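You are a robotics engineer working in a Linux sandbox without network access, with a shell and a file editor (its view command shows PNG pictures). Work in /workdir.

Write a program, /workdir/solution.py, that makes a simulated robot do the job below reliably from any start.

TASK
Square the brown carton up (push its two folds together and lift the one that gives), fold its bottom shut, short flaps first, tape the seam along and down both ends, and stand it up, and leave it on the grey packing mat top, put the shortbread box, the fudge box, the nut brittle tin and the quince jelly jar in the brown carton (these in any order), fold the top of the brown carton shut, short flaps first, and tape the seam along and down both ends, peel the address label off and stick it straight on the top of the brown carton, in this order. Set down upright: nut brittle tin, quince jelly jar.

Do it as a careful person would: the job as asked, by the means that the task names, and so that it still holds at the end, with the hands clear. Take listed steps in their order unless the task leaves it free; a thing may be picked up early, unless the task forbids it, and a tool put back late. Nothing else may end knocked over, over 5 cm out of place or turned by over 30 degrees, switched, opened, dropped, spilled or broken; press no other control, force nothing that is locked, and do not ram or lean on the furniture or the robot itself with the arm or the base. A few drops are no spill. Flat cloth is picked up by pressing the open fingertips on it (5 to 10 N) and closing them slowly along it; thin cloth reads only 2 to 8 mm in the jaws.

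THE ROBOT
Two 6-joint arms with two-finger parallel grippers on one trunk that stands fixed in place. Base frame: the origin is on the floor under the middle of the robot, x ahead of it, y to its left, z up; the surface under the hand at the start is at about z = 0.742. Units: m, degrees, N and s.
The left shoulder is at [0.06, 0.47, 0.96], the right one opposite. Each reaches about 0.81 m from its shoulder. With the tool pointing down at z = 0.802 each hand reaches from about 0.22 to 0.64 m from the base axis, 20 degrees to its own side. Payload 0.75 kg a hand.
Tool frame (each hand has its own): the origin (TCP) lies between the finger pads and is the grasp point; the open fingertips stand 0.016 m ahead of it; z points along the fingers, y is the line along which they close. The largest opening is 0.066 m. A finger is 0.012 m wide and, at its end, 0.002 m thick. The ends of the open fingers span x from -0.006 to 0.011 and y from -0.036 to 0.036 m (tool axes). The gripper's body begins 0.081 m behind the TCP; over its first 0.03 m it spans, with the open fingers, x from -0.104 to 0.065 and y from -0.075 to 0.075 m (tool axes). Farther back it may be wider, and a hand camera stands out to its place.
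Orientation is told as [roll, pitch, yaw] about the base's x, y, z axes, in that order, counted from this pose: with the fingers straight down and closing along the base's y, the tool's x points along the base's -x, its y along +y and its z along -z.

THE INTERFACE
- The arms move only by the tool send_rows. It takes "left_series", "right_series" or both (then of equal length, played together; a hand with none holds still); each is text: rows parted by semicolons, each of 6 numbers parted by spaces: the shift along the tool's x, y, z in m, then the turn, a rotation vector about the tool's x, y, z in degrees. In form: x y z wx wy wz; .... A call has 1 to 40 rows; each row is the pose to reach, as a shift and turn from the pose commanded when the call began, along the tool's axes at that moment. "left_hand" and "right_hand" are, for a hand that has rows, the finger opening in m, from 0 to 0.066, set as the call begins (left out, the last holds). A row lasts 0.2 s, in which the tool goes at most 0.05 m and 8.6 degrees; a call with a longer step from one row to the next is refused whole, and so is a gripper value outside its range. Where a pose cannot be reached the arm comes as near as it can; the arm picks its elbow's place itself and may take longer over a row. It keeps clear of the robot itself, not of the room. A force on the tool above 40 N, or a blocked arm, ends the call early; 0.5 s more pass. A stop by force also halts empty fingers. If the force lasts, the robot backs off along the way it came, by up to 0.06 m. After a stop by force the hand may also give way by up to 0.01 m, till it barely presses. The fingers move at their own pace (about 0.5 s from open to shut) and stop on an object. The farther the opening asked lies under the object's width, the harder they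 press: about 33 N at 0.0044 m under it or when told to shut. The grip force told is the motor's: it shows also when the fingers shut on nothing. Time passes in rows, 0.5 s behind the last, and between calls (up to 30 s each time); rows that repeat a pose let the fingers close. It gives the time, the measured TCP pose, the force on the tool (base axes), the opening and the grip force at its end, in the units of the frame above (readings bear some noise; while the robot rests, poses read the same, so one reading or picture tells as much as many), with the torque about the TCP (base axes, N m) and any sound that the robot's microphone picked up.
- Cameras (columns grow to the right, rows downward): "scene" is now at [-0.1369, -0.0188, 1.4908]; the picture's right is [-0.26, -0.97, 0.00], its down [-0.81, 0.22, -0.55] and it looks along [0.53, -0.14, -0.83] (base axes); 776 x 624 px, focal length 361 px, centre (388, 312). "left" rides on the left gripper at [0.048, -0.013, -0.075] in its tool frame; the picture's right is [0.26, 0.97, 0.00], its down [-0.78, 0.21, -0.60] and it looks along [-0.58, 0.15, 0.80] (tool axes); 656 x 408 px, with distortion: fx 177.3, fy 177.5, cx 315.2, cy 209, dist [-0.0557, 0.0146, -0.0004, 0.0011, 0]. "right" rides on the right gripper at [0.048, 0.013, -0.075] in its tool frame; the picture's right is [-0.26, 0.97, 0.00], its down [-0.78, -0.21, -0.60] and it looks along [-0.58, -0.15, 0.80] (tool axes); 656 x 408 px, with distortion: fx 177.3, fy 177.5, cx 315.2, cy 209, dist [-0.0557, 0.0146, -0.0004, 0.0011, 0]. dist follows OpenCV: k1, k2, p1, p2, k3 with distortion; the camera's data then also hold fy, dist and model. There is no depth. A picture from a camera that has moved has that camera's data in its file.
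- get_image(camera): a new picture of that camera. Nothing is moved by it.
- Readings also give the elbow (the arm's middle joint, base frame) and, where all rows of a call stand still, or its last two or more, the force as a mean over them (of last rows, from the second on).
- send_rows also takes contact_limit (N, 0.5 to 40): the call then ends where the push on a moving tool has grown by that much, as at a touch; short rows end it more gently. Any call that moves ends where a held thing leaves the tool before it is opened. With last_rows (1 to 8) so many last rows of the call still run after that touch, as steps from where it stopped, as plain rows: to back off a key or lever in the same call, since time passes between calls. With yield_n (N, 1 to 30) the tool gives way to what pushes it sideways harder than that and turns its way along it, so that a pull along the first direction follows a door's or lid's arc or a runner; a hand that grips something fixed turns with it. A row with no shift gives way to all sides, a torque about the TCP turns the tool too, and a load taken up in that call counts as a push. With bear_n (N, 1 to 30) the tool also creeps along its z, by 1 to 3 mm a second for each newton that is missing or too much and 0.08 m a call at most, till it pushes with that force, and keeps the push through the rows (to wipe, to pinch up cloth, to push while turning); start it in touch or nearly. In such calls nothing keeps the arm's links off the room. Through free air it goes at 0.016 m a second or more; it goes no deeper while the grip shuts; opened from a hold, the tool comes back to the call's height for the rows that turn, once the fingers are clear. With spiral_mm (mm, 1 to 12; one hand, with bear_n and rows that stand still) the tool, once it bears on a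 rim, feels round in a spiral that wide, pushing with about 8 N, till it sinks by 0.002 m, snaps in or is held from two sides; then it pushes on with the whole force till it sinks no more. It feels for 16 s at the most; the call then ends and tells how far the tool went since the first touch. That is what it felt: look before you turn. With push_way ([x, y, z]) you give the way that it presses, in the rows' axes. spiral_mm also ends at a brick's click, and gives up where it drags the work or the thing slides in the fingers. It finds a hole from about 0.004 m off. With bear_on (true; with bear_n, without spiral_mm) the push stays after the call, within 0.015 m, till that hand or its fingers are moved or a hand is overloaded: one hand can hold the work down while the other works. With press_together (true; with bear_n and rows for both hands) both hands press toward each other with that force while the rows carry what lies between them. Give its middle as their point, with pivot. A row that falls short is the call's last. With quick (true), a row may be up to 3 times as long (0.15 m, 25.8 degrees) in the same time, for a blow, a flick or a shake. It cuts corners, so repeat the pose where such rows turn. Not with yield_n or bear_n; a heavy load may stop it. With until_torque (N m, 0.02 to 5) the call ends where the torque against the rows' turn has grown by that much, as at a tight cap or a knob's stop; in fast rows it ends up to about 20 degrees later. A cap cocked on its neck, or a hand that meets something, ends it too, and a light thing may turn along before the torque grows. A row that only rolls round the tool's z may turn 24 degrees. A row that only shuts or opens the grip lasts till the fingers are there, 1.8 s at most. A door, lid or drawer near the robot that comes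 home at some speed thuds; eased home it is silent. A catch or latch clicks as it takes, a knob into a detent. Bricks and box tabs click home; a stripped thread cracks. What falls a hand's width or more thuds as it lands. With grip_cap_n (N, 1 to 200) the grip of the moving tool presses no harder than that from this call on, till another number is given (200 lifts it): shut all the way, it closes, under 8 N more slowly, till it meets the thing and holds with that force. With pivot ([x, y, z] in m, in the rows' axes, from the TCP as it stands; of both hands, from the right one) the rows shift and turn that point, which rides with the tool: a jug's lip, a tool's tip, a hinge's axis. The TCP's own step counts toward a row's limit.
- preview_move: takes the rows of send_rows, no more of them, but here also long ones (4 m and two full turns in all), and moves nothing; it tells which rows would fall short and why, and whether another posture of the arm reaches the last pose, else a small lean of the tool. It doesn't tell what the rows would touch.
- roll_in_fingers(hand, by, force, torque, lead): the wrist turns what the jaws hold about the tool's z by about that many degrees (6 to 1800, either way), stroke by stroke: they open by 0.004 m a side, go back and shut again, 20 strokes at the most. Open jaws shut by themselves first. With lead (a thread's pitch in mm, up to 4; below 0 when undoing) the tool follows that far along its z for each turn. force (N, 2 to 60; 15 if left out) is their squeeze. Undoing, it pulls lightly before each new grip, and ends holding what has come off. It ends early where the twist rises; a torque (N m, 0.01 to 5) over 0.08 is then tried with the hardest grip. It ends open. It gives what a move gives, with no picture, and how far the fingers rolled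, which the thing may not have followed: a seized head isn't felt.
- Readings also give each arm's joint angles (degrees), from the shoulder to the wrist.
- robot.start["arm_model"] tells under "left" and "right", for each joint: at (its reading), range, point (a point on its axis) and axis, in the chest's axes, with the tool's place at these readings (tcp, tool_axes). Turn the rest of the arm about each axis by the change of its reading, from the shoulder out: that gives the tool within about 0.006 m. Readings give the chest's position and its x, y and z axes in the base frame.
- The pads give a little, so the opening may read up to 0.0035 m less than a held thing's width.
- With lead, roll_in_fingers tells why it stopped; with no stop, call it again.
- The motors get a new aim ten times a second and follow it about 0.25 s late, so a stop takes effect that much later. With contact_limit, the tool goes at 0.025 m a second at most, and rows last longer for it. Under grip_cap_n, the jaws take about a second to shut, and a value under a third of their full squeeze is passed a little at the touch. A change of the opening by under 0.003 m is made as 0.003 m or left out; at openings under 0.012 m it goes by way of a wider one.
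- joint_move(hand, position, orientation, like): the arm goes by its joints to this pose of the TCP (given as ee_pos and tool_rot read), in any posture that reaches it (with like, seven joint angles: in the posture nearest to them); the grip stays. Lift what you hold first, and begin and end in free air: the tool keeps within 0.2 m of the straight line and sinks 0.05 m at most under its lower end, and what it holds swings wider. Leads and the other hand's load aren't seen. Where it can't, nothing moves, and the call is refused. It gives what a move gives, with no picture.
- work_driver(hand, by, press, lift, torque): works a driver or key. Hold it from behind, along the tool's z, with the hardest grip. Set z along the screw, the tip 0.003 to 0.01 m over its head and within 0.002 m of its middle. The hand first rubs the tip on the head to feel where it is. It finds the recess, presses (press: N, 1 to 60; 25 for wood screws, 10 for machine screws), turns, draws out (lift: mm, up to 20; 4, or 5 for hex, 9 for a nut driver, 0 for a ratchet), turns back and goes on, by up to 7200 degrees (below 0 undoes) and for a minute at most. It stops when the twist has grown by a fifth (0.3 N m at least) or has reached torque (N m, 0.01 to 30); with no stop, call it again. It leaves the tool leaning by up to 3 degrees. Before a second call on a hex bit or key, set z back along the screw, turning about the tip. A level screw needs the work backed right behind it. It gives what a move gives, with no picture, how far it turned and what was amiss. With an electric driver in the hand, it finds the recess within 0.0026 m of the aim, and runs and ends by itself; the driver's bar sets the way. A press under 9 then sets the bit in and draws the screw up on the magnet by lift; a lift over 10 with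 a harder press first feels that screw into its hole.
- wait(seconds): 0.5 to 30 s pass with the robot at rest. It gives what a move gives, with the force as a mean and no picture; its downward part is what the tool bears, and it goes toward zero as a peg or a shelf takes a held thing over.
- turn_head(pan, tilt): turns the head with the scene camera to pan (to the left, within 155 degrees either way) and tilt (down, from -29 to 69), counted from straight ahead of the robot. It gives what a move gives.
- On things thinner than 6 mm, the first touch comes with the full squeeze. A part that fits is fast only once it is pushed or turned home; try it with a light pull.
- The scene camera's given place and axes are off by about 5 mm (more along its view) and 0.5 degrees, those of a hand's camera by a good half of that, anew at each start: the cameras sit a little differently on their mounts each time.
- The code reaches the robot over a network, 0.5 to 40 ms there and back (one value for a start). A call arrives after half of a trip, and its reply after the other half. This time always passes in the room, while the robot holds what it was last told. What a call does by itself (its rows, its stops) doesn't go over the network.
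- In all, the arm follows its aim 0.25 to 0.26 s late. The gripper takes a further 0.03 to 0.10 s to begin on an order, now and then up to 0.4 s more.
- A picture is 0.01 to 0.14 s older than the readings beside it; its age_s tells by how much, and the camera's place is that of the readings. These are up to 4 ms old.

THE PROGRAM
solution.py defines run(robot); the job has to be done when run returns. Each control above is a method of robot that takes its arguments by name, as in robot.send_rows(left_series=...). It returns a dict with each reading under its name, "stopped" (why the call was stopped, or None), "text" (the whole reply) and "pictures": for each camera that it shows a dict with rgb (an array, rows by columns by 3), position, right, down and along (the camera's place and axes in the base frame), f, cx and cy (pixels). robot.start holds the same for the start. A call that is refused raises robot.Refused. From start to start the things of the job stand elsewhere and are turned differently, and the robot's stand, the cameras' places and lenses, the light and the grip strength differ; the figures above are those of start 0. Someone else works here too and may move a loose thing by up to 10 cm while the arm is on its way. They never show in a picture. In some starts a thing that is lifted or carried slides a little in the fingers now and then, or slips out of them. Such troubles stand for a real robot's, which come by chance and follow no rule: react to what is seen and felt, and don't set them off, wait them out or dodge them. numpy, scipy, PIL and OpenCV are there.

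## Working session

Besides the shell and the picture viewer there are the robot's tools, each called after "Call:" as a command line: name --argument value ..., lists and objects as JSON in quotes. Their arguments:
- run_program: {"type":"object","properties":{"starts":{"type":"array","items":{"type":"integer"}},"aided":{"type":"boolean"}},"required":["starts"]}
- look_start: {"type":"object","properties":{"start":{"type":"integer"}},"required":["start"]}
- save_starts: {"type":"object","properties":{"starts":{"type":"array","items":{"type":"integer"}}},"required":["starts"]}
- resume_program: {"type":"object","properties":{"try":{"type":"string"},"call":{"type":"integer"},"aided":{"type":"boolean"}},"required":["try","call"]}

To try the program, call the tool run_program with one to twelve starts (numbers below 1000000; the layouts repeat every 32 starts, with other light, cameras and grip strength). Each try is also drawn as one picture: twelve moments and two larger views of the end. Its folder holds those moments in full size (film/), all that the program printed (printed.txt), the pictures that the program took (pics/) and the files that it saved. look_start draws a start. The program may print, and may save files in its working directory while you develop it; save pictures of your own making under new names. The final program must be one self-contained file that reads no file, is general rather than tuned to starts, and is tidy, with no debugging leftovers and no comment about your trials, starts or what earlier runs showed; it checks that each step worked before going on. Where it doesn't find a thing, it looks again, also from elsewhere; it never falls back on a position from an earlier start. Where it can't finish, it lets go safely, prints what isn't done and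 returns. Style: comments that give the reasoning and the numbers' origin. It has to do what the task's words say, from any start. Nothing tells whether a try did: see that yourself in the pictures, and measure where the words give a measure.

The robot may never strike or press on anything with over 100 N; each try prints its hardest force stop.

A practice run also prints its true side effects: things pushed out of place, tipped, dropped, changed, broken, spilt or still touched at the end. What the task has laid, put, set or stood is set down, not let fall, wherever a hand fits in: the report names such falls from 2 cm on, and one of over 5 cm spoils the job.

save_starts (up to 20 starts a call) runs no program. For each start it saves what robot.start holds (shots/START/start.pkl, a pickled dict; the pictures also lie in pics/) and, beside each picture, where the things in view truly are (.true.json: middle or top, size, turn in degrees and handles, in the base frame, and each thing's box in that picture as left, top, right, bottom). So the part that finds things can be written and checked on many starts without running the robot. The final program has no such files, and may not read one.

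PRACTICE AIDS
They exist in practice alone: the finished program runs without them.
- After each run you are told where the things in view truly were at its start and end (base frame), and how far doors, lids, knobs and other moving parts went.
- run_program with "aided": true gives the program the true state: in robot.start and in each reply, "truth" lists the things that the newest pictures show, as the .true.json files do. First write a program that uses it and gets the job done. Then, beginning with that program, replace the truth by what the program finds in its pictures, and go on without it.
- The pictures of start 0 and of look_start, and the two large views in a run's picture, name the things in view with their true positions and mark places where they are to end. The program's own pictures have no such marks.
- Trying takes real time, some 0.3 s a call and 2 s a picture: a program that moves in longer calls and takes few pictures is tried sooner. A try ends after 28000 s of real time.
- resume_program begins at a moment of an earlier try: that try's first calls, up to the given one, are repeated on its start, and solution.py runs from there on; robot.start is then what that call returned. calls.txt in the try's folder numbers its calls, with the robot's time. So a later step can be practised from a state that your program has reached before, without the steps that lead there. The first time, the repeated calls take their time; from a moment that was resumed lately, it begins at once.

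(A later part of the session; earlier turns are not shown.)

```bash
cd /workdir; cat dev/main.py dev/carton.py; ./lg 3 'MARK 5' 90 200
```

```text
# ---------------------------------------------------------------- the job
# Each stage starts from what was last seen, so it can simply be run again after a mishap.
# The places and turns that are tried first are those where both wrists have the most room.

def survey(b):
    if b.mat is None:
        calibrate(b)
    b.carton = lying(*b.mat[:2], -90, 2)
    b.expected = see_carton(b, *[b.carton.moved(*b.mat[:2], yaw) for yaw in (-115, -65)])
    see_things(b, *SIZES)
    for name in SIZES:
        whereabouts(b, name)
    b.gun_home = b.things["tape gun"]


def clear_the_mat(b):
    """Goods before or behind the mat would be in the way, and out of reach behind the standing carton."""
    for name in GOODS:
        if whereabouts(b, name).foot[1] < b.mat[1] + 0.2:
            move_aside(b, b.things[name])


def on_its_flaps(b):
    return places(b, on_end(0, 0, -90, 90), 0.46, -0.13, (-95, -105, -115))


def open_up(b):
    def plan_standing_up(trial):
        return plan_carry(supposing(trial, opened(trial.carton)), on_end(0.45, min(-0.16, trial.carton.centre[1]), -110, 90), [2], ["right"])

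    for _ in range(4):
        if b.carton.skew > 80:
            return
        place = best_place(b, [b.carton] + places(b, b.carton, 0.48, -0.13, (-110, -102, -118, -94)), plan_opening, plan_standing_up)
        if place.is_near(b.carton, 0.015, 5):
            open_flat(b)
        else:
            drag_flat(b, place)
    if b.carton.skew < 80:
        raise Stuck("the carton does not stay square")


def stand_on_flaps(b):
    if not b.carton.upright:
        place = best_place(b, [place.but(skew=b.carton.skew) for place in on_its_flaps(b)], plan_short_folds, lambda trial: plan_carry(b, trial.carton, [2]))
        carry(b, place, plan_carry(b, place, [2]))
    if not b.carton.upright:
        raise Stuck("the carton does not stand")


def short_flaps(b):
    if b.carton.flaps[[1, 3]].min() < 50:
        slide(b, best_place(b, [b.carton] + places(b, b.carton, 0.46, -0.1, (-90, -100, -80)), plan_short_folds))
        fold_short_flaps(b)
    if b.carton.flaps[[1, 3]].min() < 50:
        raise Stuck("a short flap still stands open")


def plan_taping_when_shut(b):
    return plan_taping(supposing(b, b.carton.folded(90, 0, 1, 2, 3)))


def tape_down(b, helping):
    shut = b.carton = b.carton.folded(90, 0, 1, 2, 3)
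    if see_carton(b, shut.folded(45, 0, 2), shut.folded(0, 0, 2)).flaps[[0, 2]].min() < 75:
        raise Stuck("a long flap is not held down")
    b.carton = b.carton.folded(90, 0, 1, 2, 3)
    tape_seam(b, helping); snap(b, 'taped', 'scene'); peer(b)
    if b.carton.flaps[[0, 2]].min() < 75:
        raise Stuck("the tape does not hold the flaps")


def shut_bottom(b):
    ready_gun(b)
    if b.carton.flaps[[0, 2]].min() < 42:
        planners = [plan_long_folds, plan_taping_when_shut, lambda trial: plan_crease(trial, 1), lambda trial: plan_crease(trial, 3)]
        place = best_place(b, [b.carton] + places(b, b.carton, 0.45, -0.11, (-20, -28, -12)), *planners)
        slide(b, place, (0, 2))
        if b.carton.flaps[[0, 2]].max() < 25:
            crease(b, 1)
            crease(b, 3)
        slide(b, best_place(b, [b.carton, b.carton.moved(*place.centre[:2], place.yaw)], *planners[:2]), (0, 2))
        fold_long_flaps(b)
    if b.carton.flaps[[0, 2]].min() < 40:
        raise Stuck("a long flap still stands open")
    tape_down(b, hold_shut(b, plan_hold(b)))


def shut_top(b):
    ready_gun(b)
    if b.carton.flaps[[0, 2]].min() > 75:
        return tape_down(b, hold_shut(b, plan_hold(b)))
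    slide(b, best_place(b, [b.carton] + places(b, b.carton, 0.45, -0.11, (-30, -38, -22)), plan_closing, plan_taping_when_shut), (0, 2))
    return tape_down(b, close_top(b))


def turn_over(b):
    if b.carton.upright and b.carton.flaps[0] > 45:
        steer(b, best_place(b, [b.carton] + places(b, b.carton, 0.45, -0.11, (-12, -5, -20)), plan_tumble, lambda trial: plan_steering(b, trial.carton)))
        tumble(b)
    if not b.carton.upright:
        if b.carton.flaps[0] > 45:
            b.carton = b.expected = b.carton.from_other_end()
        flaps = [i for i in range(4) if b.carton.wall(i)[2][2] > -0.5]
        standing = b.carton.but(R=turn(90 * np.cross(b.carton.R[:, 2], EZ)) @ b.carton.R).grounded()
        place = best_place(b, places(b, standing, 0.45, -0.13, (-20, -30, -10)), lambda trial: plan_carry(b, trial.carton, flaps),
                           lambda trial: plan_spreading(trial, (1, 3)))
        carry(b, place, plan_carry(b, place, flaps))
    if not b.carton.upright or b.carton.flaps[0] > 45:
        raise Stuck("the carton does not stand on its bottom")


def spread_flaps(b):
    for flaps in ((1, 3), (0, 2)):
        if b.carton.flaps[list(flaps)].max() > -30:
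            slide(b, best_place(b, [b.carton] + places(b, b.carton, 0.45, -0.13, (-20, -30, -10)), lambda trial: plan_spreading(trial, flaps)))
            spread(b, flaps)


def pack(b):
    if not b.packed:
        slide(b, b.carton.moved(b.mat[0] - 0.01, np.clip(-0.25, b.mat[1] - 0.095, b.mat[1] + 0.095), -15))
    see_things(b, *[name for name in GOODS if name not in b.packed])
    for _ in range(4 * len(GOODS)):
        if len(b.packed) == len(GOODS):
            snap(b, 'packed', 'scene')
            return
        pack_one(b)
    raise Stuck("the goods do not get into the carton")


def on_mat(b, carton):
    return (np.abs((np.array([carton.corner(i) for i in range(4)]) - (*b.mat[:2], 0)) @ rz(b.mat[2]))[:, :2] < MAT_HALF - BOARD).all()


def label(b):
    options = [b.carton] + places(b, b.carton, b.mat[0], -0.13, (-25, -15, -35))
    steer(b, best_place(b, [place for place in options if on_mat(b, place)], plan_labelling, lambda trial: plan_steering(b, trial.carton)))
    plans = plan_labelling(b)
    peel_label(b, plans["peel"])
    stick_label(b, plans); snap(b, 'labelled', 'scene')


def tidy_up(b):
    see_things(b, "tape gun")
    gun = whereabouts(b, "tape gun")
    if np.linalg.norm(gun.foot - b.gun_home.foot) > 0.015 or abs(wrap(gun.yaw - b.gun_home.yaw)) > 10:
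        shift_gun(b, b.gun_home)
    park(b, *HANDS)


STAGES = (("find everything", survey), ("make room", clear_the_mat), ("square the carton up", open_up),
          ("stand it bottom up", stand_on_flaps),
          ("fold the bottom's short flaps", short_flaps), ("shut and tape the bottom", shut_bottom),
          ("stand it on its bottom", turn_over), ("open its top", spread_flaps), ("pack the goods", pack),
          ("fold the top's short flaps", short_flaps), ("shut and tape the top", shut_top),
          ("stick the label on", label), ("put the tape gun back", tidy_up))


def recover(b):
    withdraw(b)
    if b.carton:
        expected = b.expected or b.carton
        b.expected = see_carton(b, expected, b.carton.but(flaps=(b.carton.flaps + expected.flaps) / 2))
        see_things(b, *[name for name in SIZES if name not in b.packed])


def work_at(b, what, stage):
    """Up to four goes at a stage, each after a fresh look at everything; whether one of them worked."""
    for go in range(4):
        try:
            if go:
                recover(b)
            stage(b)
            return True
        except (Stuck, b.robot.Refused) as trouble:
            print("Could not %s: %s." % (what, trouble)); log('STUCK', b.robot.n, what, str(trouble)[:150]); snap(b, 'stuck', 'scene')
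    return False


def run(robot):
    b = Body(robot)
    for done, (what, stage) in enumerate(STAGES):
        if not work_at(b, what, stage):
            print("Not done: %s." % ", ".join(what for what, _ in STAGES[done:]))
            try:
                withdraw(b)
            except (Stuck, robot.Refused) as trouble:
                print("The arms stay where they are: %s." % trouble)
            return
    print("The carton is packed, taped and labelled.")


# ---------------------------------------------------------------- the carton

LONG, SHORT, FLAP, BOARD, SLOT = 0.22, 0.15, 0.075, 0.004, 0.002
HINGE = (0.051, 0.047)  # long and short flaps hinge this far from the walls' middle


CUBE = np.array(list(product((-1, 1), repeat=3)))


def vertices(middles, axes, halves):
    """The eight corners of each of some blocks."""
    return middles[:, None] + (CUBE * halves[:, None]) @ axes.transpose(0, 2, 1)


class Carton:
    """Where the carton is and how it is folded.

    Its x runs along a long wall and its z toward the end that is being worked on. Walls 0 to 3
    go round z, the long ones first and third; `skew` is the angle inside corner 0. Flap angles
    (0 straight, 90 shut) are listed for the +z end, then for the other end.
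    """

    def __init__(self, centre, R, skew=90.0, flaps=np.zeros(8)):
        self.centre, self.R, self.skew, self.flaps = vec(*centre), R, skew, vec(*flaps)

    def but(self, **changes):
        return Carton(**{**vars(self), **changes})

    @property
    def yaw(self):
        return heading(self.R[:, 0])

    @property
    def upright(self):
        return self.R[2, 2] > 0.9

    def corner(self, i):
        along, across = ((-1, -1), (1, -1), (1, 1), (-1, 1))[i % 4]
        return self.centre + self.R @ (along * LONG * EX + across * SHORT * flat(self.skew)) / 2

    def wall(self, i):
        """Middle of the wall's inner face, its direction and its outward normal."""
        a, b = self.corner(i), self.corner(i + 1)
        return (a + b) / 2, unit(b - a), np.cross(unit(b - a), self.R[:, 2])

    def flap(self, i, angle=None):
        """Middle of the hinge, the way from there to the free edge, and the outer face's normal."""
        middle, _, out = self.wall(i)
        end = self.R[:, 2] * (1 if i < 4 else -1)
        angle = self.flaps[i] if angle is None else angle
        return (middle + end * HINGE[i % 2] + out * BOARD / 2,
                end * cos(angle) - out * sin(angle), out * cos(angle) + end * sin(angle))

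    def boards(self):
        """Middles, axes and half sizes of the four walls and the eight flaps."""
        along = np.array([EX, flat(self.skew), -EX, -flat(self.skew)] * 3)
        out = along[:, [1, 0, 2]] * (1, -1, 0)
        end = np.repeat([EZ, EZ, -EZ], 4, axis=0)
        angle = np.radians(np.r_[np.zeros(4), self.flaps])[:, None]
        way, normal = end * np.cos(angle) - out * np.sin(angle), out * np.cos(angle) + end * np.sin(angle)
        length, hinge = np.tile((LONG, SHORT), 6), np.tile(HINGE, 6)
        middles = (out * BOARD - np.roll(along * length[:, None], -1, axis=0)) / 2
        middles[4:] += (end * hinge[:, None] + way * FLAP / 2)[4:]
        halves = np.column_stack([length / 2, hinge, np.full(12, BOARD / 2)])
        halves[4:, 0] -= SLOT
        halves[4:, 1] = FLAP / 2
        return self.centre + middles @ self.R.T, self.R @ np.stack([along, way, normal], axis=2), halves

    def lowest(self):
        return vertices(*self.boards())[..., 2].min()

    def grounded(self):
        return self.but(centre=self.centre + (MAT - self.lowest()) * EZ)

    def folded(self, angle, *which):
        return self.but(flaps=[angle if i in which else now for i, now in enumerate(self.flaps)])

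    def moved(self, x, y, yaw):
        """The carton elsewhere; a half turn makes no odds to it, so it turns the short way."""
        return self.but(centre=(x, y, self.centre[2]), R=rz(wrap(yaw - self.yaw, 180)) @ self.R)

    def from_other_end(self):
        """The same carton, with its z toward the other end."""
        return Carton(self.centre, self.R @ rx(180), 180 - self.skew, self.flaps[[6, 5, 4, 7, 2, 1, 0, 3]])

    def is_near(self, other, distance, angle):
        return np.linalg.norm(self.centre - other.centre) < distance and np.linalg.norm(turn_between(self.R, other.R)) < angle

    def lid(self):
        """The middle of the shut end's outside, and the way along its seam toward the robot."""
        return self.centre + (HINGE[0] + BOARD / 2) * EZ, self.R[:, 0] * -np.sign(self.R[0, 0])

    def side_of(self, flaps, hand):
        """Which of these flaps faces this hand's side."""
        return max(flaps, key=lambda i: self.wall(i)[2] @ (EY if hand == "left" else -EY))

    def __call__(self, points):
        """The carton as an obstacle."""
        return np.min([outside(*(np.abs((points - middle) @ axes) - half).T)
                       for middle, axes, half in zip(*self.boards())], axis=0)


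def lying(x, y, yaw, skew):
    """The carton on a long wall, x along `yaw` and its z to the right of that."""
    return Carton((x, y, MAT + BOARD + SHORT * sin(skew) / 2), rz(yaw) @ rx(90), skew)


def on_end(x, y, yaw, skew=90.0, legs=FLAP):
    """The carton with its z up, standing on its lower flaps' edges or (legs=0) on a shut end."""
    return Carton((x, y, MAT + max(legs, BOARD / 2) + HINGE[0]), rz(yaw), skew, [0] * 4 + [0 if legs else 90] * 4)
== runs/074_start3
=== MARK 5 shut and tape the bottom call 135 t 220 real 514
#138 recheck tape gun [512 -396 5] score .27 err[-2 1 0]
#141 grip c[466 -130 868] yaw-96 zt0 sk88 f[-1 69 -1 121 0 0 0 0] | r e[0 -0 -0] F[0 -0 4] w22
PLACE room 11 nr 1 c[450 -110 867] yaw-20 zt0 sk88 f[-2 69 4 74 0 0 0 0]
r carry_the_carton room 20 [0, 0, 1, 0] [48 26 51 -2 102 143] 
#147 SEE c[469 -128 867] yaw-96 zt0 sk88 f[-2 69 -1 74 0 0 0 0] shown .30 err[5 -1 -1 -0 0] f[-1 -1 1 5]
#148 astride c[466 -130 868] yaw-96 zt0 sk88 f[-1 69 -1 70 2 0 0 0] | r e[0 1 1] F[1 1 2] w50
#149 grip c[471 -131 868] yaw-96 zt0 sk87 f[-1 69 -1 70 1 0 0 0] | r e[1 1 -1] F[2 3 7] w2
#150 over c[452 -111 881] yaw-20 zt4 sk87 f[-2 69 -1 70 1 0 0 0] | r e[-1 0 -1] F[-4 -4 -3] w2
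#151 down c[453 -114 868] yaw-20 zt0 sk87 f[-2 69 -1 70 1 0 0 0] | r e[0 -0 -1] F[-7 -5 -2] w2
#155 SEE c[454 -112 867] yaw-19 zt0 sk87 f[-1 69 -2 69 0 0 0 0] shown .29 err[2 -1 -1 1 -0] f[0 -1 -0 -0]
r crease_a_flap room 11 [28, 1] [30 44 32 17 82 -37] 
#157 SEE c[454 -112 867] yaw-19 zt0 sk87 f[-1 69 -2 69 0 0 0 0] shown .30 err[3 -1 -1 1 -0] f[0 -1 -1 -0]
#160 in c[464 -117 868] yaw-22 zt0 sk87 f[-1 126 -1 69 1 0 1 0] | r e[1 2 3] F[2 0 5] w60
#164 creased c[452 -115 868] yaw-21 zt0 sk90 f[-1 172 -1 69 1 0 0 0] | r e[2 -0 1] F[-0 -1 6] w7
#169 SEE c[460 -116 867] yaw-22 zt0 sk88 f[0 99 -3 69 0 0 0 0] shown .27 err[2 -2 -1 1 -2] f[1 -73 -2 -1]
r crease_a_flap room 16 [10, -1] [52 26 59 2 85 -13] 
#171 SEE c[459 -116 867] yaw-22 zt0 sk88 f[1 99 -3 69 0 0 0 0] shown .22 err[1 -2 -1 0 1] f[2 -0 -2 -1]
#175 in c[460 -117 868] yaw-23 zt0 sk88 f[-1 99 -1 129 1 0 0 0] | r e[-2 2 5] F[1 1 6] w60
#179 creased c[462 -119 868] yaw-22 zt0 sk87 f[-1 99 -1 172 1 0 0 0] | r e[-5 3 2] F[-1 -1 6] w7
#184 SEE c[451 -111 867] yaw-21 zt0 sk87 f[0 99 -3 98 0 0 0 0] shown .28 err[-0 -1 -1 1 -0] f[1 -1 -2 -1]
PLACE room 18 nr 0 c[451 -111 867] yaw-21 zt0 sk87 f[0 99 -3 98 0 0 0 0]
l fold_a_long_flap room 21 [20, 55, 180] [33 33 57 52 64 109] 
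r fold_a_long_flap room 26 [0, 55, 180] [15 -11 118 58 51 97] 
#187 SEE c[451 -112 867] yaw-21 zt0 sk87 f[0 99 -3 98 0 0 0 0] shown .27 err[1 -1 -1 1 -0] f[1 -1 -2 -1]
#192 third c[453 -107 868] yaw-23 zt0 sk87 f[23 99 15 99 1 0 0 0] | l e[20 16 3] F[-4 11 1] w0 r e[3 -5 1] F[-7 -8 3] w0
STUCK 193 shut and tape the bottom a long flap jams
#203 SEE c[452 -110 867] yaw-25 zt0 sk87 f[9 99 2 98 0 0 0 0] shown .27 err[1 -0 -1 1 -0] f[2 -1 -13 -1]
#204 thing nut brittle tin [426 158 0] score 1.02 err[-0 -0 0]
#204 thing quince jelly jar [480 277 0] score 1.01 err[2 -0 0]
#204 thing fudge box [315 160 25] score .99 err[1 1 0]
#204 thing shortbread box [374 253 -2] score .81 err[1 0 -0]
#204 thing label feeder [605 203 -0] score .94 err[1 -0 -0]
#204 thing tape gun [511 -398 31] score .88 err[-3 1 2]
PLACE room 3 nr 0 c[452 -110 867] yaw-25 zt0 sk87 f[9 99 2 98 0 0 0 0]
r crease_a_flap room 3 [28, 1] [30 39 41 15 76 -33] 
#206 SEE c[452 -110 867] yaw-25 zt0 sk87 f[9 99 2 98 0 0 0 0] shown .27 err[1 -0 -1 1 -0] f[2 -1 -0 -1]
#208 in c[456 -114 868] yaw-26 zt0 sk87 f[8 132 2 99 2 0 1 0] | r e[-0 1 0] F[1 1 4] w60
#212 creased c[448 -113 868] yaw-26 zt0 sk89 f[8 172 2 99 2 0 1 0] | r e[-1 -1 -3] F[-7 -5 3] w8
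#217 SEE c[458 -113 867] yaw-27 zt0 sk87 f[8 103 1 98 0 0 0 0] shown .27 err[2 -1 -1 2 -2] f[-0 -0 -2 -1]
r crease_a_flap room 7 [10, -1] [53 29 55 1 86 -8] 
#219 SEE c[458 -113 867] yaw-26 zt0 sk88 f[8 103 1 97 0 0 0 0] shown .23 err[0 -0 -1 2 0] f[-0 -0 -2 -3]
#221 in c[460 -116 868] yaw-28 zt0 sk87 f[8 103 2 132 1 0 1 0] | r e[1 1 1] F[1 2 4] w60
STOP 223 stopped in row 2 (right hand): the held thing left the tool; the commanded pose is now the measured one
#226 creased c[464 -120 868] yaw-27 zt0 sk87 f[8 103 2 172 1 0 1 0] | r e[-1 0 -2] F[4 4 -1] w8
#231 SEE c[453 -111 867] yaw-26 zt0 sk87 f[8 103 1 103 0 0 0 0] shown .28 err[1 -1 -1 1 -0] f[1 -0 -1 -69]
PLACE room 16 nr 0 c[453 -111 867] yaw-26 zt0 sk87 f[8 103 1 103 0 0 0 0]
l fold_a_long_flap room 16 [20, 55, 180] [32 42 41 50 73 112] 
r fold_a_long_flap room 23 [0, 55, 180] [20 -14 120 -124 -44 -76] 
#234 SEE c[453 -112 867] yaw-26 zt0 sk87 f[9 103 1 103 0 0 0 0] shown .28 err[2 -2 -1 1 -0] f[1 -1 -2 -2]
#239 third c[455 -108 868] yaw-28 zt0 sk87 f[30 103 15 105 0 0 0 0] | l e[21 16 0] F[-4 10 2] w0 r e[2 -5 1] F[-7 -8 4] w0
STUCK 240 shut and tape the bottom a long flap jams
#250 SEE c[453 -106 867] yaw-30 zt0 sk86 f[7 103 4 105 0 0 0 0] shown .27 err[2 1 -1 -0 -1] f[-4 -1 -11 -0]
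#251 thing nut brittle tin [426 158 0] score 1.02 err[-0 -0 0]
#251 thing quince jelly jar [480 277 0] score 1.01 err[2 -0 0]
#251 thing fudge box [315 160 25] score .99 err[1 1 0]
#251 thing shortbread box [374 253 -2] score .81 err[1 0 -0]
#251 thing label feeder [604 203 0] score .93 err[0 -0 0]
#251 thing tape gun [511 -398 31] score .88 err[-3 1 2]
PLACE room 6 nr 0 c[453 -106 867] yaw-30 zt0 sk86 f[7 103 4 105 0 0 0 0]
r crease_a_flap room 6 [20, 1] [31 46 27 9 89 -24] 
#253 SEE c[453 -108 867] yaw-29 zt0 sk88 f[9 103 2 105 0 0 0 0] shown .27 err[3 -1 -1 0 1] f[-3 -1 -1 1]
#256 in c[452 -109 868] yaw-29 zt0 sk87 f[11 134 3 105 1 0 1 0] | r e[-1 2 1] F[3 2 4] w60
#260 creased c[448 -108 868] yaw-30 zt0 sk88 f[11 172 3 105 1 0 1 0] | r e[-1 1 -2] F[-4 -2 2] w8
#265 SEE c[459 -110 867] yaw-32 zt0 sk88 f[13 103 3 102 0 0 0 0] shown .26 err[3 -1 -1 0 1] f[1 -2 -0 -3]
r crease_a_flap room 1 [10, -1] [53 32 49 1 89 -4] <- obst8 pt[.06 -.02 -.1] at 3/4
#267 SEE c[458 -110 867] yaw-31 zt0 sk88 f[14 105 3 102 0 0 0 0] shown .24 err[1 -1 -1 1 1] f[2 -0 -0 -3]
#270 in c[459 -112 868] yaw-32 zt0 sk87 f[11 105 3 132 1 0 1 0] | r e[1 0 -0] F[1 1 3] w60
#274 creased c[464 -116 868] yaw-31 zt0 sk88 f[11 104 3 172 1 0 1 0] | r e[-1 -0 -5] F[-0 -1 3] w8
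#279 SEE c[455 -105 867] yaw-30 zt0 sk88 f[13 105 3 104 0 0 0 0] shown .27 err[3 -1 -1 1 1] f[1 0 -0 -68]
PLACE room 18 nr 0 c[455 -105 867] yaw-30 zt0 sk88 f[13 105 3 104 0 0 0 0]
l fold_a_long_flap room 27 [40, 55, 180] [36 29 64 -134 -52 -61] 
r fold_a_long_flap room 18 [0, 55, 180] [24 -14 120 53 38 111] 
#282 SEE c[455 -105 867] yaw-30 zt0 sk88 f[13 105 2 104 0 0 0 0] shown .27 err[3 -1 -1 0 1] f[1 0 -1 -1]
#287 third c[457 -102 868] yaw-31 zt0 sk87 f[37 104 16 105 1 0 1 0] | l e[17 15 5] F[-0 7 2] w0 r e[3 -1 0] F[-6 -9 5] w0
STUCK 288 shut and tape the bottom a long flap jams
#298 SEE c[454 -101 867] yaw-31 zt0 sk88 f[12 105 4 105 0 0 0 0] shown .27 err[3 -0 -1 -0 1] f[-3 0 -12 -0]
#299 thing nut brittle tin [426 158 0] score 1.02 err[-0 -0 0]
#299 thing quince jelly jar [480 277 0] score 1.01 err[2 -0 0]
#299 thing fudge box [315 160 25] score .99 err[1 1 0]
#299 thing shortbread box [374 253 -2] score .81 err[1 0 -0]
#299 thing label feeder [605 203 -0] score .94 err[1 -0 -0]
#299 thing tape gun [511 -398 31] score .88 err[-3 1 2]
PLACE room 4 nr 49 c[410 -140 867] yaw-12 zt0 sk88 f[12 105 4 105 0 0 0 0]
r carry_the_carton room 17 [0, 0, 1, 20] [40 17 65 3 91 71] 
#301 SEE c[454 -101 867] yaw-30 zt0 sk88 f[17 105 3 105 0 0 0 0] shown .27 err[3 -0 -1 1 0] f[2 0 -1 -0]
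#302 astride c[453 -103 868] yaw-31 zt0 sk87 f[15 104 4 105 1 0 1 0] | r e[0 2 -1] F[2 0 3] w50
#303 grip c[457 -98 884] yaw-31 zt10 sk87 f[4 104 4 105 -1 0 1 0] | r e[-1 -0 -2] F[7 6 0] w2
#304 over c[410 -145 873] yaw-12 zt4 sk87 f[5 104 4 105 -1 0 1 0] | r e[0 0 -1] F[7 6 0] w2
#305 down c[412 -144 869] yaw-12 zt1 sk87 f[11 104 4 105 -1 0 1 0] | r e[1 -3 -1] F[-5 -4 -1] w2
```

```bash
cd /workdir; for s in 3 5 14 10; do echo == $s; grep -E "beside|half|over c|third|shut c|fold_a_long|fold_a_short|MARK [45]" runs/074_start$s/log.txt | grep -v "r e\[[-0-9 ]*\] F\[[-0-9 ]*\] w2$" | cut -c1-170 | head -14; done; sed -n '/^def pushing/,/^def /p' dev/base.py; sed -n '/^class Body/,$p' dev/base.py
```

```text
== 3
=== MARK 4 fold the bottom's short flaps call 123 t 193 real 450
l fold_a_short_flap room 9 [40, 0, 180] [26 36 73 88 71 72] 
r fold_a_short_flap room 9 [40, 0, 180] [-6 11 115 85 83 54] 
#127 beside c[466 -129 868] yaw-95 zt0 sk87 f[0 0 -0 1 0 0 0 0] | l e[-3 -1 1] F[-7 4 1] w40 r e[1 0 1] F[-5 -0 1] w40
#128 half c[468 -129 868] yaw-95 zt0 sk87 f[-1 63 -1 63 0 0 0 0] | l e[2 1 3] F[-5 5 5] w40 r e[2 -3 4] F[-1 -2 2] w40
#129 over c[464 -129 868] yaw-95 zt0 sk87 f[-1 120 -1 121 0 0 0 0] | l e[-1 -3 8] F[10 -17 6] w40 r e[-0 9 11] F[4 9 19] w40
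=== MARK 5 shut and tape the bottom call 135 t 220 real 514
l fold_a_long_flap room 21 [20, 55, 180] [33 33 57 52 64 109] 
r fold_a_long_flap room 26 [0, 55, 180] [15 -11 118 58 51 97] 
#192 third c[453 -107 868] yaw-23 zt0 sk87 f[23 99 15 99 1 0 0 0] | l e[20 16 3] F[-4 11 1] w0 r e[3 -5 1] F[-7 -8 3] w0
l fold_a_long_flap room 16 [20, 55, 180] [32 42 41 50 73 112] 
r fold_a_long_flap room 23 [0, 55, 180] [20 -14 120 -124 -44 -76] 
#239 third c[455 -108 868] yaw-28 zt0 sk87 f[30 103 15 105 0 0 0 0] | l e[21 16 0] F[-4 10 2] w0 r e[2 -5 1] F[-7 -8 4] w0
l fold_a_long_flap room 27 [40, 55, 180] [36 29 64 -134 -52 -61] 
== 5
=== MARK 4 fold the bottom's short flaps call 131 t 176 real 423
l fold_a_short_flap room 9 [40, 0, 180] [26 37 72 88 71 73] 
r fold_a_short_flap room 9 [40, 0, 180] [-6 11 116 85 83 54] 
#135 beside c[464 -131 868] yaw-95 zt0 sk87 f[1 0 -1 1 0 0 0 0] | l e[1 -1 -0] F[-7 4 1] w40 r e[2 0 -0] F[-4 -0 2] w40
#136 half c[467 -128 868] yaw-95 zt0 sk86 f[-2 62 -2 63 0 0 0 0] | l e[5 4 2] F[-5 7 6] w40 r e[3 -2 5] F[1 -2 3] w40
#137 over c[461 -127 868] yaw-95 zt0 sk87 f[-1 121 -1 122 0 0 0 0] | l e[-4 -4 7] F[7 -15 6] w40 r e[-0 8 10] F[8 11 15] w40
=== MARK 5 shut and tape the bottom call 143 t 203 real 485
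l fold_a_long_flap room 26 [40, 55, 180] [36 28 65 -135 -50 -59] 
r fold_a_long_flap room 21 [0, 55, 180] [19 -15 122 -123 -43 -77] 
#203 third c[458 -99 868] yaw-33 zt0 sk87 f[24 104 15 104 1 0 1 0] | l e[22 18 1] F[-4 10 2] w0 r e[-0 -1 -1] F[-6 -7 4] w0
l fold_a_long_flap room 27 [40, 55, 180] [36 28 65 -134 -52 -61] 
r fold_a_long_flap room 18 [0, 55, 180] [24 -15 121 -127 -38 -70] 
#249 third c[455 -98 868] yaw-31 zt0 sk87 f[34 105 15 105 1 0 1 0] | l e[18 14 1] F[-3 11 2] w0 r e[4 -2 2] F[-5 -6 3] w0
l fold_a_long_flap room 19 [20, 55, 180] [45 29 63 42 48 125] 
== 14
=== MARK 4 fold the bottom's short flaps call 119 t 176 real 419
l fold_a_short_flap room 9 [40, 0, 180] [24 44 59 84 81 78] 
r fold_a_short_flap room 9 [40, 0, 180] [-4 5 124 92 75 52] 
#123 beside c[463 -123 868] yaw-95 zt0 sk78 f[1 0 -0 1 -1 0 0 0] | l e[-1 -1 0] F[-7 4 1] w40 r e[1 1 1] F[-4 0 2] w40
#124 half c[471 -120 868] yaw-95 zt0 sk80 f[-8 52 -9 50 -1 0 0 0] | l e[11 8 12] F[-3 7 10] w40 r e[5 -4 12] F[-4 -6 6] w41
#125 over c[464 -117 868] yaw-96 zt0 sk87 f[-1 121 -0 120 -1 0 0 0] | l e[0 -3 11] F[11 -17 8] w39 r e[-1 11 11] F[3 10 17] w40
=== MARK 5 shut and tape the bottom call 131 t 204 real 484
l fold_a_long_flap room 15 [20, 55, 180] [32 45 35 -130 -77 -68] 
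r fold_a_long_flap room 20 [0, 55, 180] [20 -17 124 57 41 104] 
#190 third c[449 -102 868] yaw-32 zt0 sk87 f[20 104 14 104 0 0 1 0] | l e[22 17 -0] F[-6 12 1] w0 r e[2 -4 -2] F[-7 -8 3] w0
l fold_a_long_flap room 27 [40, 55, 180] [35 29 64 -133 -54 -63] 
r fold_a_long_flap room 16 [0, 45, 180] [30 -15 114 30 43 136] 
#240 third c[449 -96 868] yaw-34 zt0 sk87 f[28 105 14 105 0 0 1 0] | l e[18 15 3] F[-2 11 3] w0 r e[1 -3 -1] F[-6 -8 2] w0
l fold_a_long_flap room 16 [20, 55, 180] [37 39 46 -131 -68 -66] 
== 10
=== MARK 4 fold the bottom's short flaps call 120 t 176 real 414
l fold_a_short_flap room 9 [40, 0, 180] [32 30 84 96 58 67] 
r fold_a_short_flap room 9 [40, 0, 180] [-10 19 103 78 94 57] 
#134 beside c[464 -162 868] yaw-90 zt0 sk88 f[-0 0 0 1 1 -1 0 0] | l e[-0 -2 0] F[-5 4 1] w40 r e[-0 1 1] F[2 1 1] w40
#135 half c[465 -163 868] yaw-90 zt0 sk90 f[-0 66 0 61 1 -1 0 0] | l e[3 3 4] F[-4 5 5] w40 r e[1 -2 3] F[0 -1 1] w41
#136 over c[463 -163 868] yaw-90 zt0 sk90 f[-0 121 0 121 1 -1 0 0] | l e[-4 -4 11] F[9 -17 6] w40 r e[-1 7 10] F[4 9 20] w40
=== MARK 5 shut and tape the bottom call 142 t 223 real 529
l fold_a_long_flap room 14 [40, 55, 180] [42 37 49 -143 -51 -48] 
r fold_a_long_flap room 25 [0, 55, 180] [6 -18 124 59 54 95] 
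#185 third c[464 -164 868] yaw-33 zt0 sk87 f[20 100 19 101 1 -1 1 0] | l e[21 14 3] F[-4 12 3] w0 r e[2 -4 0] F[-7 -7 2] w0
l fold_a_long_flap room 15 [40, 55, 180] [42 37 50 37 50 132] 
r fold_a_long_flap room 24 [0, 55, 180] [9 -18 123 58 52 97] 
#236 third c[457 -162 868] yaw-32 zt0 sk87 f[24 105 20 105 1 -1 1 0] | l e[20 13 5] F[-2 8 3] w0 r e[1 -6 2] F[-6 -8 3] w0
l fold_a_long_flap room 15 [40, 55, 180] [42 38 48 39 53 131] 
def pushing(pose, force, part=fingertip()):
    """A pose at which `part` of the tool pushes with `force` (N, base axes)."""
    return pose[0], pose[1], np.array([pose[1].T @ force, part])


class Stuck(Exception):
    """A step did not work."""


class NoWay(Stuck):
    """There is no route for a step, so nothing has moved."""


class Arm:
    """What is wanted of one arm (goal) and what the robot was last told (command)."""

    def __init__(self, hand):
        self.hand = hand
        self.goal = self.command = self.q = None
        self.push = NO_PUSH
        self.way = np.zeros(6)    # the way in which each joint last moved
        self.trim = np.zeros(3)   # what the lag model misses at this place
        self.error = np.zeros(9)  # true minus read: six joint angles and the shoulder's place

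    def truly(self, pose, q):
        """The true pose of something on the hand, from its read pose and the read joints."""
        p, R = placed(links(self.hand, q + self.error[:6])[2:], relative(links(self.hand, q)[2:], pose))
        return p + self.error[6:], R

    def joints_for(self, p, R, near):
        return solve_joints(self.hand, p - self.error[6:], R, near) - self.error[:6]

    def row(self, p, R, push=NO_PUSH):
        """Take the next goal; return the command that brings the soft arm there.

        With `push` (a force and a point, in tool axes) it also leans on what it touches there.
        """
        q = self.joints_for(p + self.trim, R, self.q)
        if joint_margin(q) < -12 or overreach(self.hand, p, R) > 0.02:
            raise Stuck("the %s hand cannot reach %s %s" % (self.hand, np.round(p, 3), q.round()))
        q = q.clip(np.minimum(JOINT_LOW, self.q), np.maximum(JOINT_HIGH, self.q))
        self.goal, self.push = (p, R), push
        self.way = np.clip(self.way + (q - self.q) / 0.15, -1, 1)
        self.q = q
        lead = joint_give(self.hand, q, R @ push[0], p + R @ push[1])
        return links(self.hand, q + lead - joint_lag(self.hand, q, self.way))[2:]


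class Body:
    """Both arms, and what is known of the table. Poses are (position, axes); None keeps what is there."""

    def __init__(self, robot):
        self.robot = robot
        self.now = robot.start
        self.arm = {hand: Arm(hand) for hand in HANDS}
        self.holding = False  # whether a thing that leaves the fingers matters just now
        self.mount = {camera: np.zeros(6) for camera in ("scene", *HANDS)}  # each camera's error of place and aim
        self.mat = None  # the mat's x, y and turn
        self.carton = None
        self.expected = None  # the carton as the step in hand will leave it
        self.things = {}  # what else stands on the table, by name
        self.packed = {}  # the goods in the carton, and the slot of each
        self.gun_home = None
        self.take_over(HANDS)

    def around(self, *but):
        """All obstacles except the carton and the things named. The instruction card stands 0.33 beyond the mat's middle."""
        def card(points):
            return outside(self.mat[0] + 0.31 - points[:, 0], points[:, 2] - 1.0)
        return [card] + [thing for name, thing in self.things.items() if name not in but]

    def choose(self, hand, route, options, also=(), **limits):
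        return choose(hand, route, options, [*self.around(), *also], untouched=self.around(), **limits)

    def take_over(self, hands):
        """After a stop the robot holds the measured pose: go on from there."""
        for hand in hands:
            arm = self.arm[hand]
            arm.q, arm.way, arm.trim = self.joints(hand), np.zeros(6), np.zeros(3)
            arm.command = arm.row(*self.pose(hand))

    def pose(self, hand):
        read = vec(*self.now[hand + "_ee_pos"]), from_rpy(self.now[hand + "_tool_rot"])
        return self.arm[hand].truly(read, self.joints(hand))

    def goal(self, hand):
        return self.arm[hand].goal

    def joints(self, hand):
        return np.delete(self.now[hand + "_joint angles"], 2)

    def where(self, hand, part):
        p, R = self.pose(hand)
        return p + R @ part

    def lag(self, hand):
        """Measured minus wanted position: what the hand touches pushes it this way."""
        return self.pose(hand)[0] - self.goal(hand)[0]

    def opening(self, hand):
        return self.now[hand + "_opening"]

    def send(self, goals, jaws, options, stumbles=3):
        """Play equally long lists of goals; False if a touch that was asked for ended them."""
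        rows, source = {hand: [] for hand in goals}, []
        last = {hand: self.arm[hand].command for hand in goals}
        for index, poses in enumerate(zip(*goals.values())):
            new = {hand: self.arm[hand].row(*pose) for hand, pose in zip(goals, poses)}
            parts = max(steps_between(last[hand], new[hand], 0.048, 8.3) for hand in goals)
            for hand in goals:
                rows[hand] += between(last[hand], new[hand], parts)
            source += [index] * parts
            last = new
        for first in range(0, len(source), 40):
            call = {hand + "_hand": float(width) for hand, width in jaws.items()}
            for hand in goals:
                p0, R0 = self.arm[hand].command
                chunk = rows[hand][first:first + 40]
                call[hand + "_series"] = ";".join(
                    " ".join("%.6f" % v for v in (*(R0.T @ (p - p0)), *turn_between(R0, R))) for p, R in chunk)
                self.arm[hand].command = chunk[-1]
            self.now = self.robot.send_rows(**call, **options)
            # A row that falls a little short, or a thing that only brushed both fingers, is no reason to give up.
            stumble = re.search(r"out of reach.*?row (\d+)", self.now["text"])
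            if not self.holding and "left the tool" in (self.now["stopped"] or ""):
                stumble = re.search(r"row (\d+)", self.now["stopped"])
            if stumble or self.now["stopped"]:
                self.take_over(goals)
                if not stumble:
                    if "contact_limit" in options and "left the tool" not in self.now["stopped"]:
                        return False
                    raise Stuck(self.now["stopped"])
                if not stumbles:
                    raise Stuck("a move keeps falling short")
                reached = source[min(first + int(stumble[1]), len(source) - 1)]
                return self.send({hand: goals[hand][reached:] for hand in goals}, jaws, options, stumbles - 1)
        return True

    def move_both(self, waypoints, jaws=None, step=0.035, swing=6.5, **options):
        """Straight lines through waypoints ({hand: pose}), the hands in step with each other."""
        jaws = jaws or {}
        at = {hand: self.goal(hand) for hand in HANDS if hand in jaws or any(hand in w for w in waypoints)}
        goals = {hand: [] for hand in at}
        for waypoint in waypoints:
            to = {}
            for hand, (p0, R0) in at.items():
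                p, R = waypoint.get(hand, (None, None))[:2]
                to[hand] = (p0 if p is None else np.asarray(p, float), R0 if R is None else R)
            pushes = {hand: (waypoint[hand][2:] or (NO_PUSH,))[0] if hand in waypoint else self.arm[hand].push for hand in at}
            parts = max(max(steps_between(at[hand], to[hand], step, swing),
                            math.ceil(np.linalg.norm(pushes[hand][0] - self.arm[hand].push[0]) / 2)) for hand in at)
            for hand in at:
                ramp = np.linspace(self.arm[hand].push, pushes[hand], parts + 1)[1:]
                goals[hand] += [(*pose, push) for pose, push in zip(between(at[hand], to[hand], parts), ramp)]
                self.arm[hand].push = pushes[hand]
            at = to
        return self.send(goals, jaws, options)

    def move(self, hand, *poses, jaws=None, **options):
        return self.move_both([{hand: pose} for pose in poses], None if jaws is None else {hand: jaws}, **options)

    def shift(self, hand, by, **options):
        return self.move(hand, (self.goal(hand)[0] + by, None), **options)

    def grip(self, hand, width, **options):
        return self.move(hand, (None, None), (None, None), jaws=width, **options)

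    def settle(self, *hands, within=0.0015):
        """In free air: trim away the last millimetres between reading and goal."""
        for _ in range(3):
            off = [hand for hand in hands if np.linalg.norm(self.lag(hand)) > within]
            if not off:
                return
            for hand in off:
                self.arm[hand].trim = np.clip(self.arm[hand].trim - 0.8 * self.lag(hand), -0.015, 0.015)
            self.move_both([{hand: (None, None) for hand in off}])

    def jump(self, hand, p, R, like=None):
        """Go by the joints. This also makes the robot's command exactly known again."""
        arm = self.arm[hand]
        q = arm.joints_for(p, R, arm.q if like is None else like)
        if joint_margin(q) < -12 or overreach(hand, p, R) > 0.02:
            raise Stuck("the %s hand cannot reach %s %s" % (hand, np.round(p, 3), q.round()))
        solids = [*self.around(), self.carton] if self.carton else []

        def room(*postures):
            poses = [links(hand, at)[2:] for a, b in zip(postures, postures[1:]) for at in np.linspace(a, b, 10)]
            return min(clearance(poses, solids), *[solid(np.array([pose[0] for pose in poses])).min() - 0.03 for solid in (table, *solids)])

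        # Where the direct way sweeps close to something, or is refused, go by way of a posture with the wrist raised.
        ways = [[q]] + [[(arm.q + q) / 2 - vec(0, back, back / 3, 0, 0, 0), q] for back in (10, 25, 40)]
        enough = min(0.03, room(arm.q, arm.q) - 0.005, room(q, q) - 0.005)
        for way in sorted(ways, key=lambda way: -min(enough, room(arm.q, *way))):
            note('jump', hand, len(way), enough, room(arm.q, *way))
            if all(self.by_joints(hand, posture) for posture in way):
                return
        raise Stuck("the %s arm finds no way to %s" % (hand, np.round(p, 3)))

    def begin(self, hand, plan):
        self.jump(hand, *plan.route[0][:2], like=plan.posture)

    def by_joints(self, hand, q):
        p, R = links(hand, q)[2:]
        try:
            self.now = self.robot.joint_move(hand=hand, position=p.tolist(), orientation=to_rpy(R).tolist(),
                                             like=np.insert(q, 2, 0.0).tolist())
        except self.robot.Refused as e:
            note("refused", hand, self.arm[hand].q.round(), q.round(), str(e)[:300])
            return False
        arm = self.arm[hand]
        arm.goal, arm.command = arm.truly((p, R), q), (p, R)
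        arm.q, arm.way, arm.trim, arm.push = q, np.zeros(6), np.zeros(3), NO_PUSH
        if self.now["stopped"]:
            self.take_over([hand])
            if self.holding or "left the tool" not in self.now["stopped"]:
                raise Stuck(self.now["stopped"])
        return not self.now["stopped"]

    def force(self, hand):
        return vec(*self.now[hand + "_wrist_force"])

    def press(self, hand, way, most, give=0.009):
        """Creep along `way` until the hand stays `give` behind or bears 18 N; False if nothing is met.

        Friction alone leaves a hand up to 5 mm behind and shows as up to 12 N, so less proves nothing.
        """
        for _ in range(math.ceil(most / 0.004)):
            self.shift(hand, 0.004 * way)
            if -self.lag(hand) @ way > give or -self.force(hand) @ way > 18:
                return True
        return False

    def glide(self, hand, by, step=0.005):
        """Move level in short steps, trimming the height after each: good to about a millimetre."""
        parts = math.ceil(np.linalg.norm(by) / step)
        for part in range(parts):
            self.shift(hand, by / parts)
            note('glide', np.round(self.lag(hand) * 1000, 1))
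            if part:
                self.arm[hand].trim = self.arm[hand].trim - 0.6 * self.lag(hand)[2] * EZ

    def wait(self, seconds):
        self.now = self.robot.wait(seconds=seconds)

    def picture(self, camera):
        return self.robot.get_image(camera=camera)["pictures"][camera]


def steps_between(a, b, step, swing):
class Body:
    """Both arms, and what is known of the table. Poses are (position, axes); None keeps what is there."""

    def __init__(self, robot):
        self.robot = robot
        self.now = robot.start
        self.arm = {hand: Arm(hand) for hand in HANDS}
        self.holding = False  # whether a thing that leaves the fingers matters just now
        self.mount = {camera: np.zeros(6) for camera in ("scene", *HANDS)}  # each camera's error of place and aim
        self.mat = None  # the mat's x, y and turn
        self.carton = None
        self.expected = None  # the carton as the step in hand will leave it
        self.things = {}  # what else stands on the table, by name
        self.packed = {}  # the goods in the carton, and the slot of each
        self.gun_home = None
        self.take_over(HANDS)

    def around(self, *but):
        """All obstacles except the carton and the things named. The instruction card stands 0.33 beyond the mat's middle."""
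        def card(points):
            return outside(self.mat[0] + 0.31 - points[:, 0], points[:, 2] - 1.0)
        return [card] + [thing for name, thing in self.things.items() if name not in but]

    def choose(self, hand, route, options, also=(), **limits):
        return choose(hand, route, options, [*self.around(), *also], untouched=self.around(), **limits)

    def take_over(self, hands):
        """After a stop the robot holds the measured pose: go on from there."""
        for hand in hands:
            arm = self.arm[hand]
            arm.q, arm.way, arm.trim = self.joints(hand), np.zeros(6), np.zeros(3)
            arm.command = arm.row(*self.pose(hand))

    def pose(self, hand):
        read = vec(*self.now[hand + "_ee_pos"]), from_rpy(self.now[hand + "_tool_rot"])
        return self.arm[hand].truly(read, self.joints(hand))

    def goal(self, hand):
        return self.arm[hand].goal

    def joints(self, hand):
        return np.delete(self.now[hand + "_joint angles"], 2)

    def where(self, hand, part):
        p, R = self.pose(hand)
        return p + R @ part

    def lag(self, hand):
        """Measured minus wanted position: what the hand touches pushes it this way."""
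        return self.pose(hand)[0] - self.goal(hand)[0]

    def opening(self, hand):
        return self.now[hand + "_opening"]

    def send(self, goals, jaws, options, stumbles=3):
        """Play equally long lists of goals; False if a touch that was asked for ended them."""
        rows, source = {hand: [] for hand in goals}, []
        last = {hand: self.arm[hand].command for hand in goals}
        for index, poses in enumerate(zip(*goals.values())):
            new = {hand: self.arm[hand].row(*pose) for hand, pose in zip(goals, poses)}
            parts = max(steps_between(last[hand], new[hand], 0.048, 8.3) for hand in goals)
            for hand in goals:
                rows[hand] += between(last[hand], new[hand], parts)
            source += [index] * parts
            last = new
        for first in range(0, len(source), 40):
            call = {hand + "_hand": float(width) for hand, width in jaws.items()}
            for hand in goals:
                p0, R0 = self.arm[hand].command
                chunk = rows[hand][first:first + 40]
                call[hand + "_series"] = ";".join(
                    " ".join("%.6f" % v for v in (*(R0.T @ (p - p0)), *turn_between(R0, R))) for p, R in chunk)
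                self.arm[hand].command = chunk[-1]
            self.now = self.robot.send_rows(**call, **options)
            # A row that falls a little short, or a thing that only brushed both fingers, is no reason to give up.
            stumble = re.search(r"out of reach.*?row (\d+)", self.now["text"])
            if not self.holding and "left the tool" in (self.now["stopped"] or ""):
                stumble = re.search(r"row (\d+)", self.now["stopped"])
            if stumble or self.now["stopped"]:
                self.take_over(goals)
                if not stumble:
                    if "contact_limit" in options and "left the tool" not in self.now["stopped"]:
                        return False
                    raise Stuck(self.now["stopped"])
                if not stumbles:
                    raise Stuck("a move keeps falling short")
                reached = source[min(first + int(stumble[1]), len(source) - 1)]
                return self.send({hand: goals[hand][reached:] for hand in goals}, jaws, options, stumbles - 1)
        return True

    def move_both(self, waypoints, jaws=None, step=0.035, swing=6.5, **options):
        """Straight lines through waypoints ({hand: pose}), the hands in step with each other."""
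        jaws = jaws or {}
        at = {hand: self.goal(hand) for hand in HANDS if hand in jaws or any(hand in w for w in waypoints)}
        goals = {hand: [] for hand in at}
        for waypoint in waypoints:
            to = {}
            for hand, (p0, R0) in at.items():
                p, R = waypoint.get(hand, (None, None))[:2]
                to[hand] = (p0 if p is None else np.asarray(p, float), R0 if R is None else R)
            pushes = {hand: (waypoint[hand][2:] or (NO_PUSH,))[0] if hand in waypoint else self.arm[hand].push for hand in at}
            parts = max(max(steps_between(at[hand], to[hand], step, swing),
                            math.ceil(np.linalg.norm(pushes[hand][0] - self.arm[hand].push[0]) / 2)) for hand in at)
            for hand in at:
                ramp = np.linspace(self.arm[hand].push, pushes[hand], parts + 1)[1:]
                goals[hand] += [(*pose, push) for pose, push in zip(between(at[hand], to[hand], parts), ramp)]
                self.arm[hand].push = pushes[hand]
            at = to
        return self.send(goals, jaws, options)

    def move(self, hand, *poses, jaws=None, **options):
        return self.move_both([{hand: pose} for pose in poses], None if jaws is None else {hand: jaws}, **options)

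    def shift(self, hand, by, **options):
        return self.move(hand, (self.goal(hand)[0] + by, None), **options)

    def grip(self, hand, width, **options):
        return self.move(hand, (None, None), (None, None), jaws=width, **options)

    def settle(self, *hands, within=0.0015):
        """In free air: trim away the last millimetres between reading and goal."""
        for _ in range(3):
            off = [hand for hand in hands if np.linalg.norm(self.lag(hand)) > within]
            if not off:
                return
            for hand in off:
                self.arm[hand].trim = np.clip(self.arm[hand].trim - 0.8 * self.lag(hand), -0.015, 0.015)
            self.move_both([{hand: (None, None) for hand in off}])

    def jump(self, hand, p, R, like=None):
        """Go by the joints. This also makes the robot's command exactly known again."""
        arm = self.arm[hand]
        q = arm.joints_for(p, R, arm.q if like is None else like)
        if joint_margin(q) < -12 or overreach(hand, p, R) > 0.02:
            raise Stuck("the %s hand cannot reach %s %s" % (hand, np.round(p, 3), q.round()))
        solids = [*self.around(), self.carton] if self.carton else []

        def room(*postures):
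            poses = [links(hand, at)[2:] for a, b in zip(postures, postures[1:]) for at in np.linspace(a, b, 10)]
            return min(clearance(poses, solids), *[solid(np.array([pose[0] for pose in poses])).min() - 0.03 for solid in (table, *solids)])

        # Where the direct way sweeps close to something, or is refused, go by way of a posture with the wrist raised.
        ways = [[q]] + [[(arm.q + q) / 2 - vec(0, back, back / 3, 0, 0, 0), q] for back in (10, 25, 40)]
        enough = min(0.03, room(arm.q, arm.q) - 0.005, room(q, q) - 0.005)
        for way in sorted(ways, key=lambda way: -min(enough, room(arm.q, *way))):
            note('jump', hand, len(way), enough, room(arm.q, *way))
            if all(self.by_joints(hand, posture) for posture in way):
                return
        raise Stuck("the %s arm finds no way to %s" % (hand, np.round(p, 3)))

    def begin(self, hand, plan):
        self.jump(hand, *plan.route[0][:2], like=plan.posture)

    def by_joints(self, hand, q):
        p, R = links(hand, q)[2:]
        try:
            self.now = self.robot.joint_move(hand=hand, position=p.tolist(), orientation=to_rpy(R).tolist(),
                                             like=np.insert(q, 2, 0.0).tolist())
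        except self.robot.Refused as e:
            note("refused", hand, self.arm[hand].q.round(), q.round(), str(e)[:300])
            return False
        arm = self.arm[hand]
        arm.goal, arm.command = arm.truly((p, R), q), (p, R)
        arm.q, arm.way, arm.trim, arm.push = q, np.zeros(6), np.zeros(3), NO_PUSH
        if self.now["stopped"]:
            self.take_over([hand])
            if self.holding or "left the tool" not in self.now["stopped"]:
                raise Stuck(self.now["stopped"])
        return not self.now["stopped"]

    def force(self, hand):
        return vec(*self.now[hand + "_wrist_force"])

    def press(self, hand, way, most, give=0.009):
        """Creep along `way` until the hand stays `give` behind or bears 18 N; False if nothing is met.

        Friction alone leaves a hand up to 5 mm behind and shows as up to 12 N, so less proves nothing.
        """
        for _ in range(math.ceil(most / 0.004)):
            self.shift(hand, 0.004 * way)
            if -self.lag(hand) @ way > give or -self.force(hand) @ way > 18:
                return True
        return False

    def glide(self, hand, by, step=0.005):
        """Move level in short steps, trimming the height after each: good to about a millimetre."""
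        parts = math.ceil(np.linalg.norm(by) / step)
        for part in range(parts):
            self.shift(hand, by / parts)
            note('glide', np.round(self.lag(hand) * 1000, 1))
            if part:
                self.arm[hand].trim = self.arm[hand].trim - 0.6 * self.lag(hand)[2] * EZ

    def wait(self, seconds):
        self.now = self.robot.wait(seconds=seconds)

    def picture(self, camera):
        return self.robot.get_image(camera=camera)["pictures"][camera]


def steps_between(a, b, step, swing):
    return max(1, math.ceil(max(np.linalg.norm(b[0] - a[0]) / step,
                                np.linalg.norm(turn_between(a[1], b[1])) / swing)))


def between(a, b, parts):
    w = turn_between(a[1], b[1])
    return [(a[0] + (b[0] - a[0]) * t, a[1] @ turn(w * t)) for t in np.arange(1, parts + 1) / parts]
```

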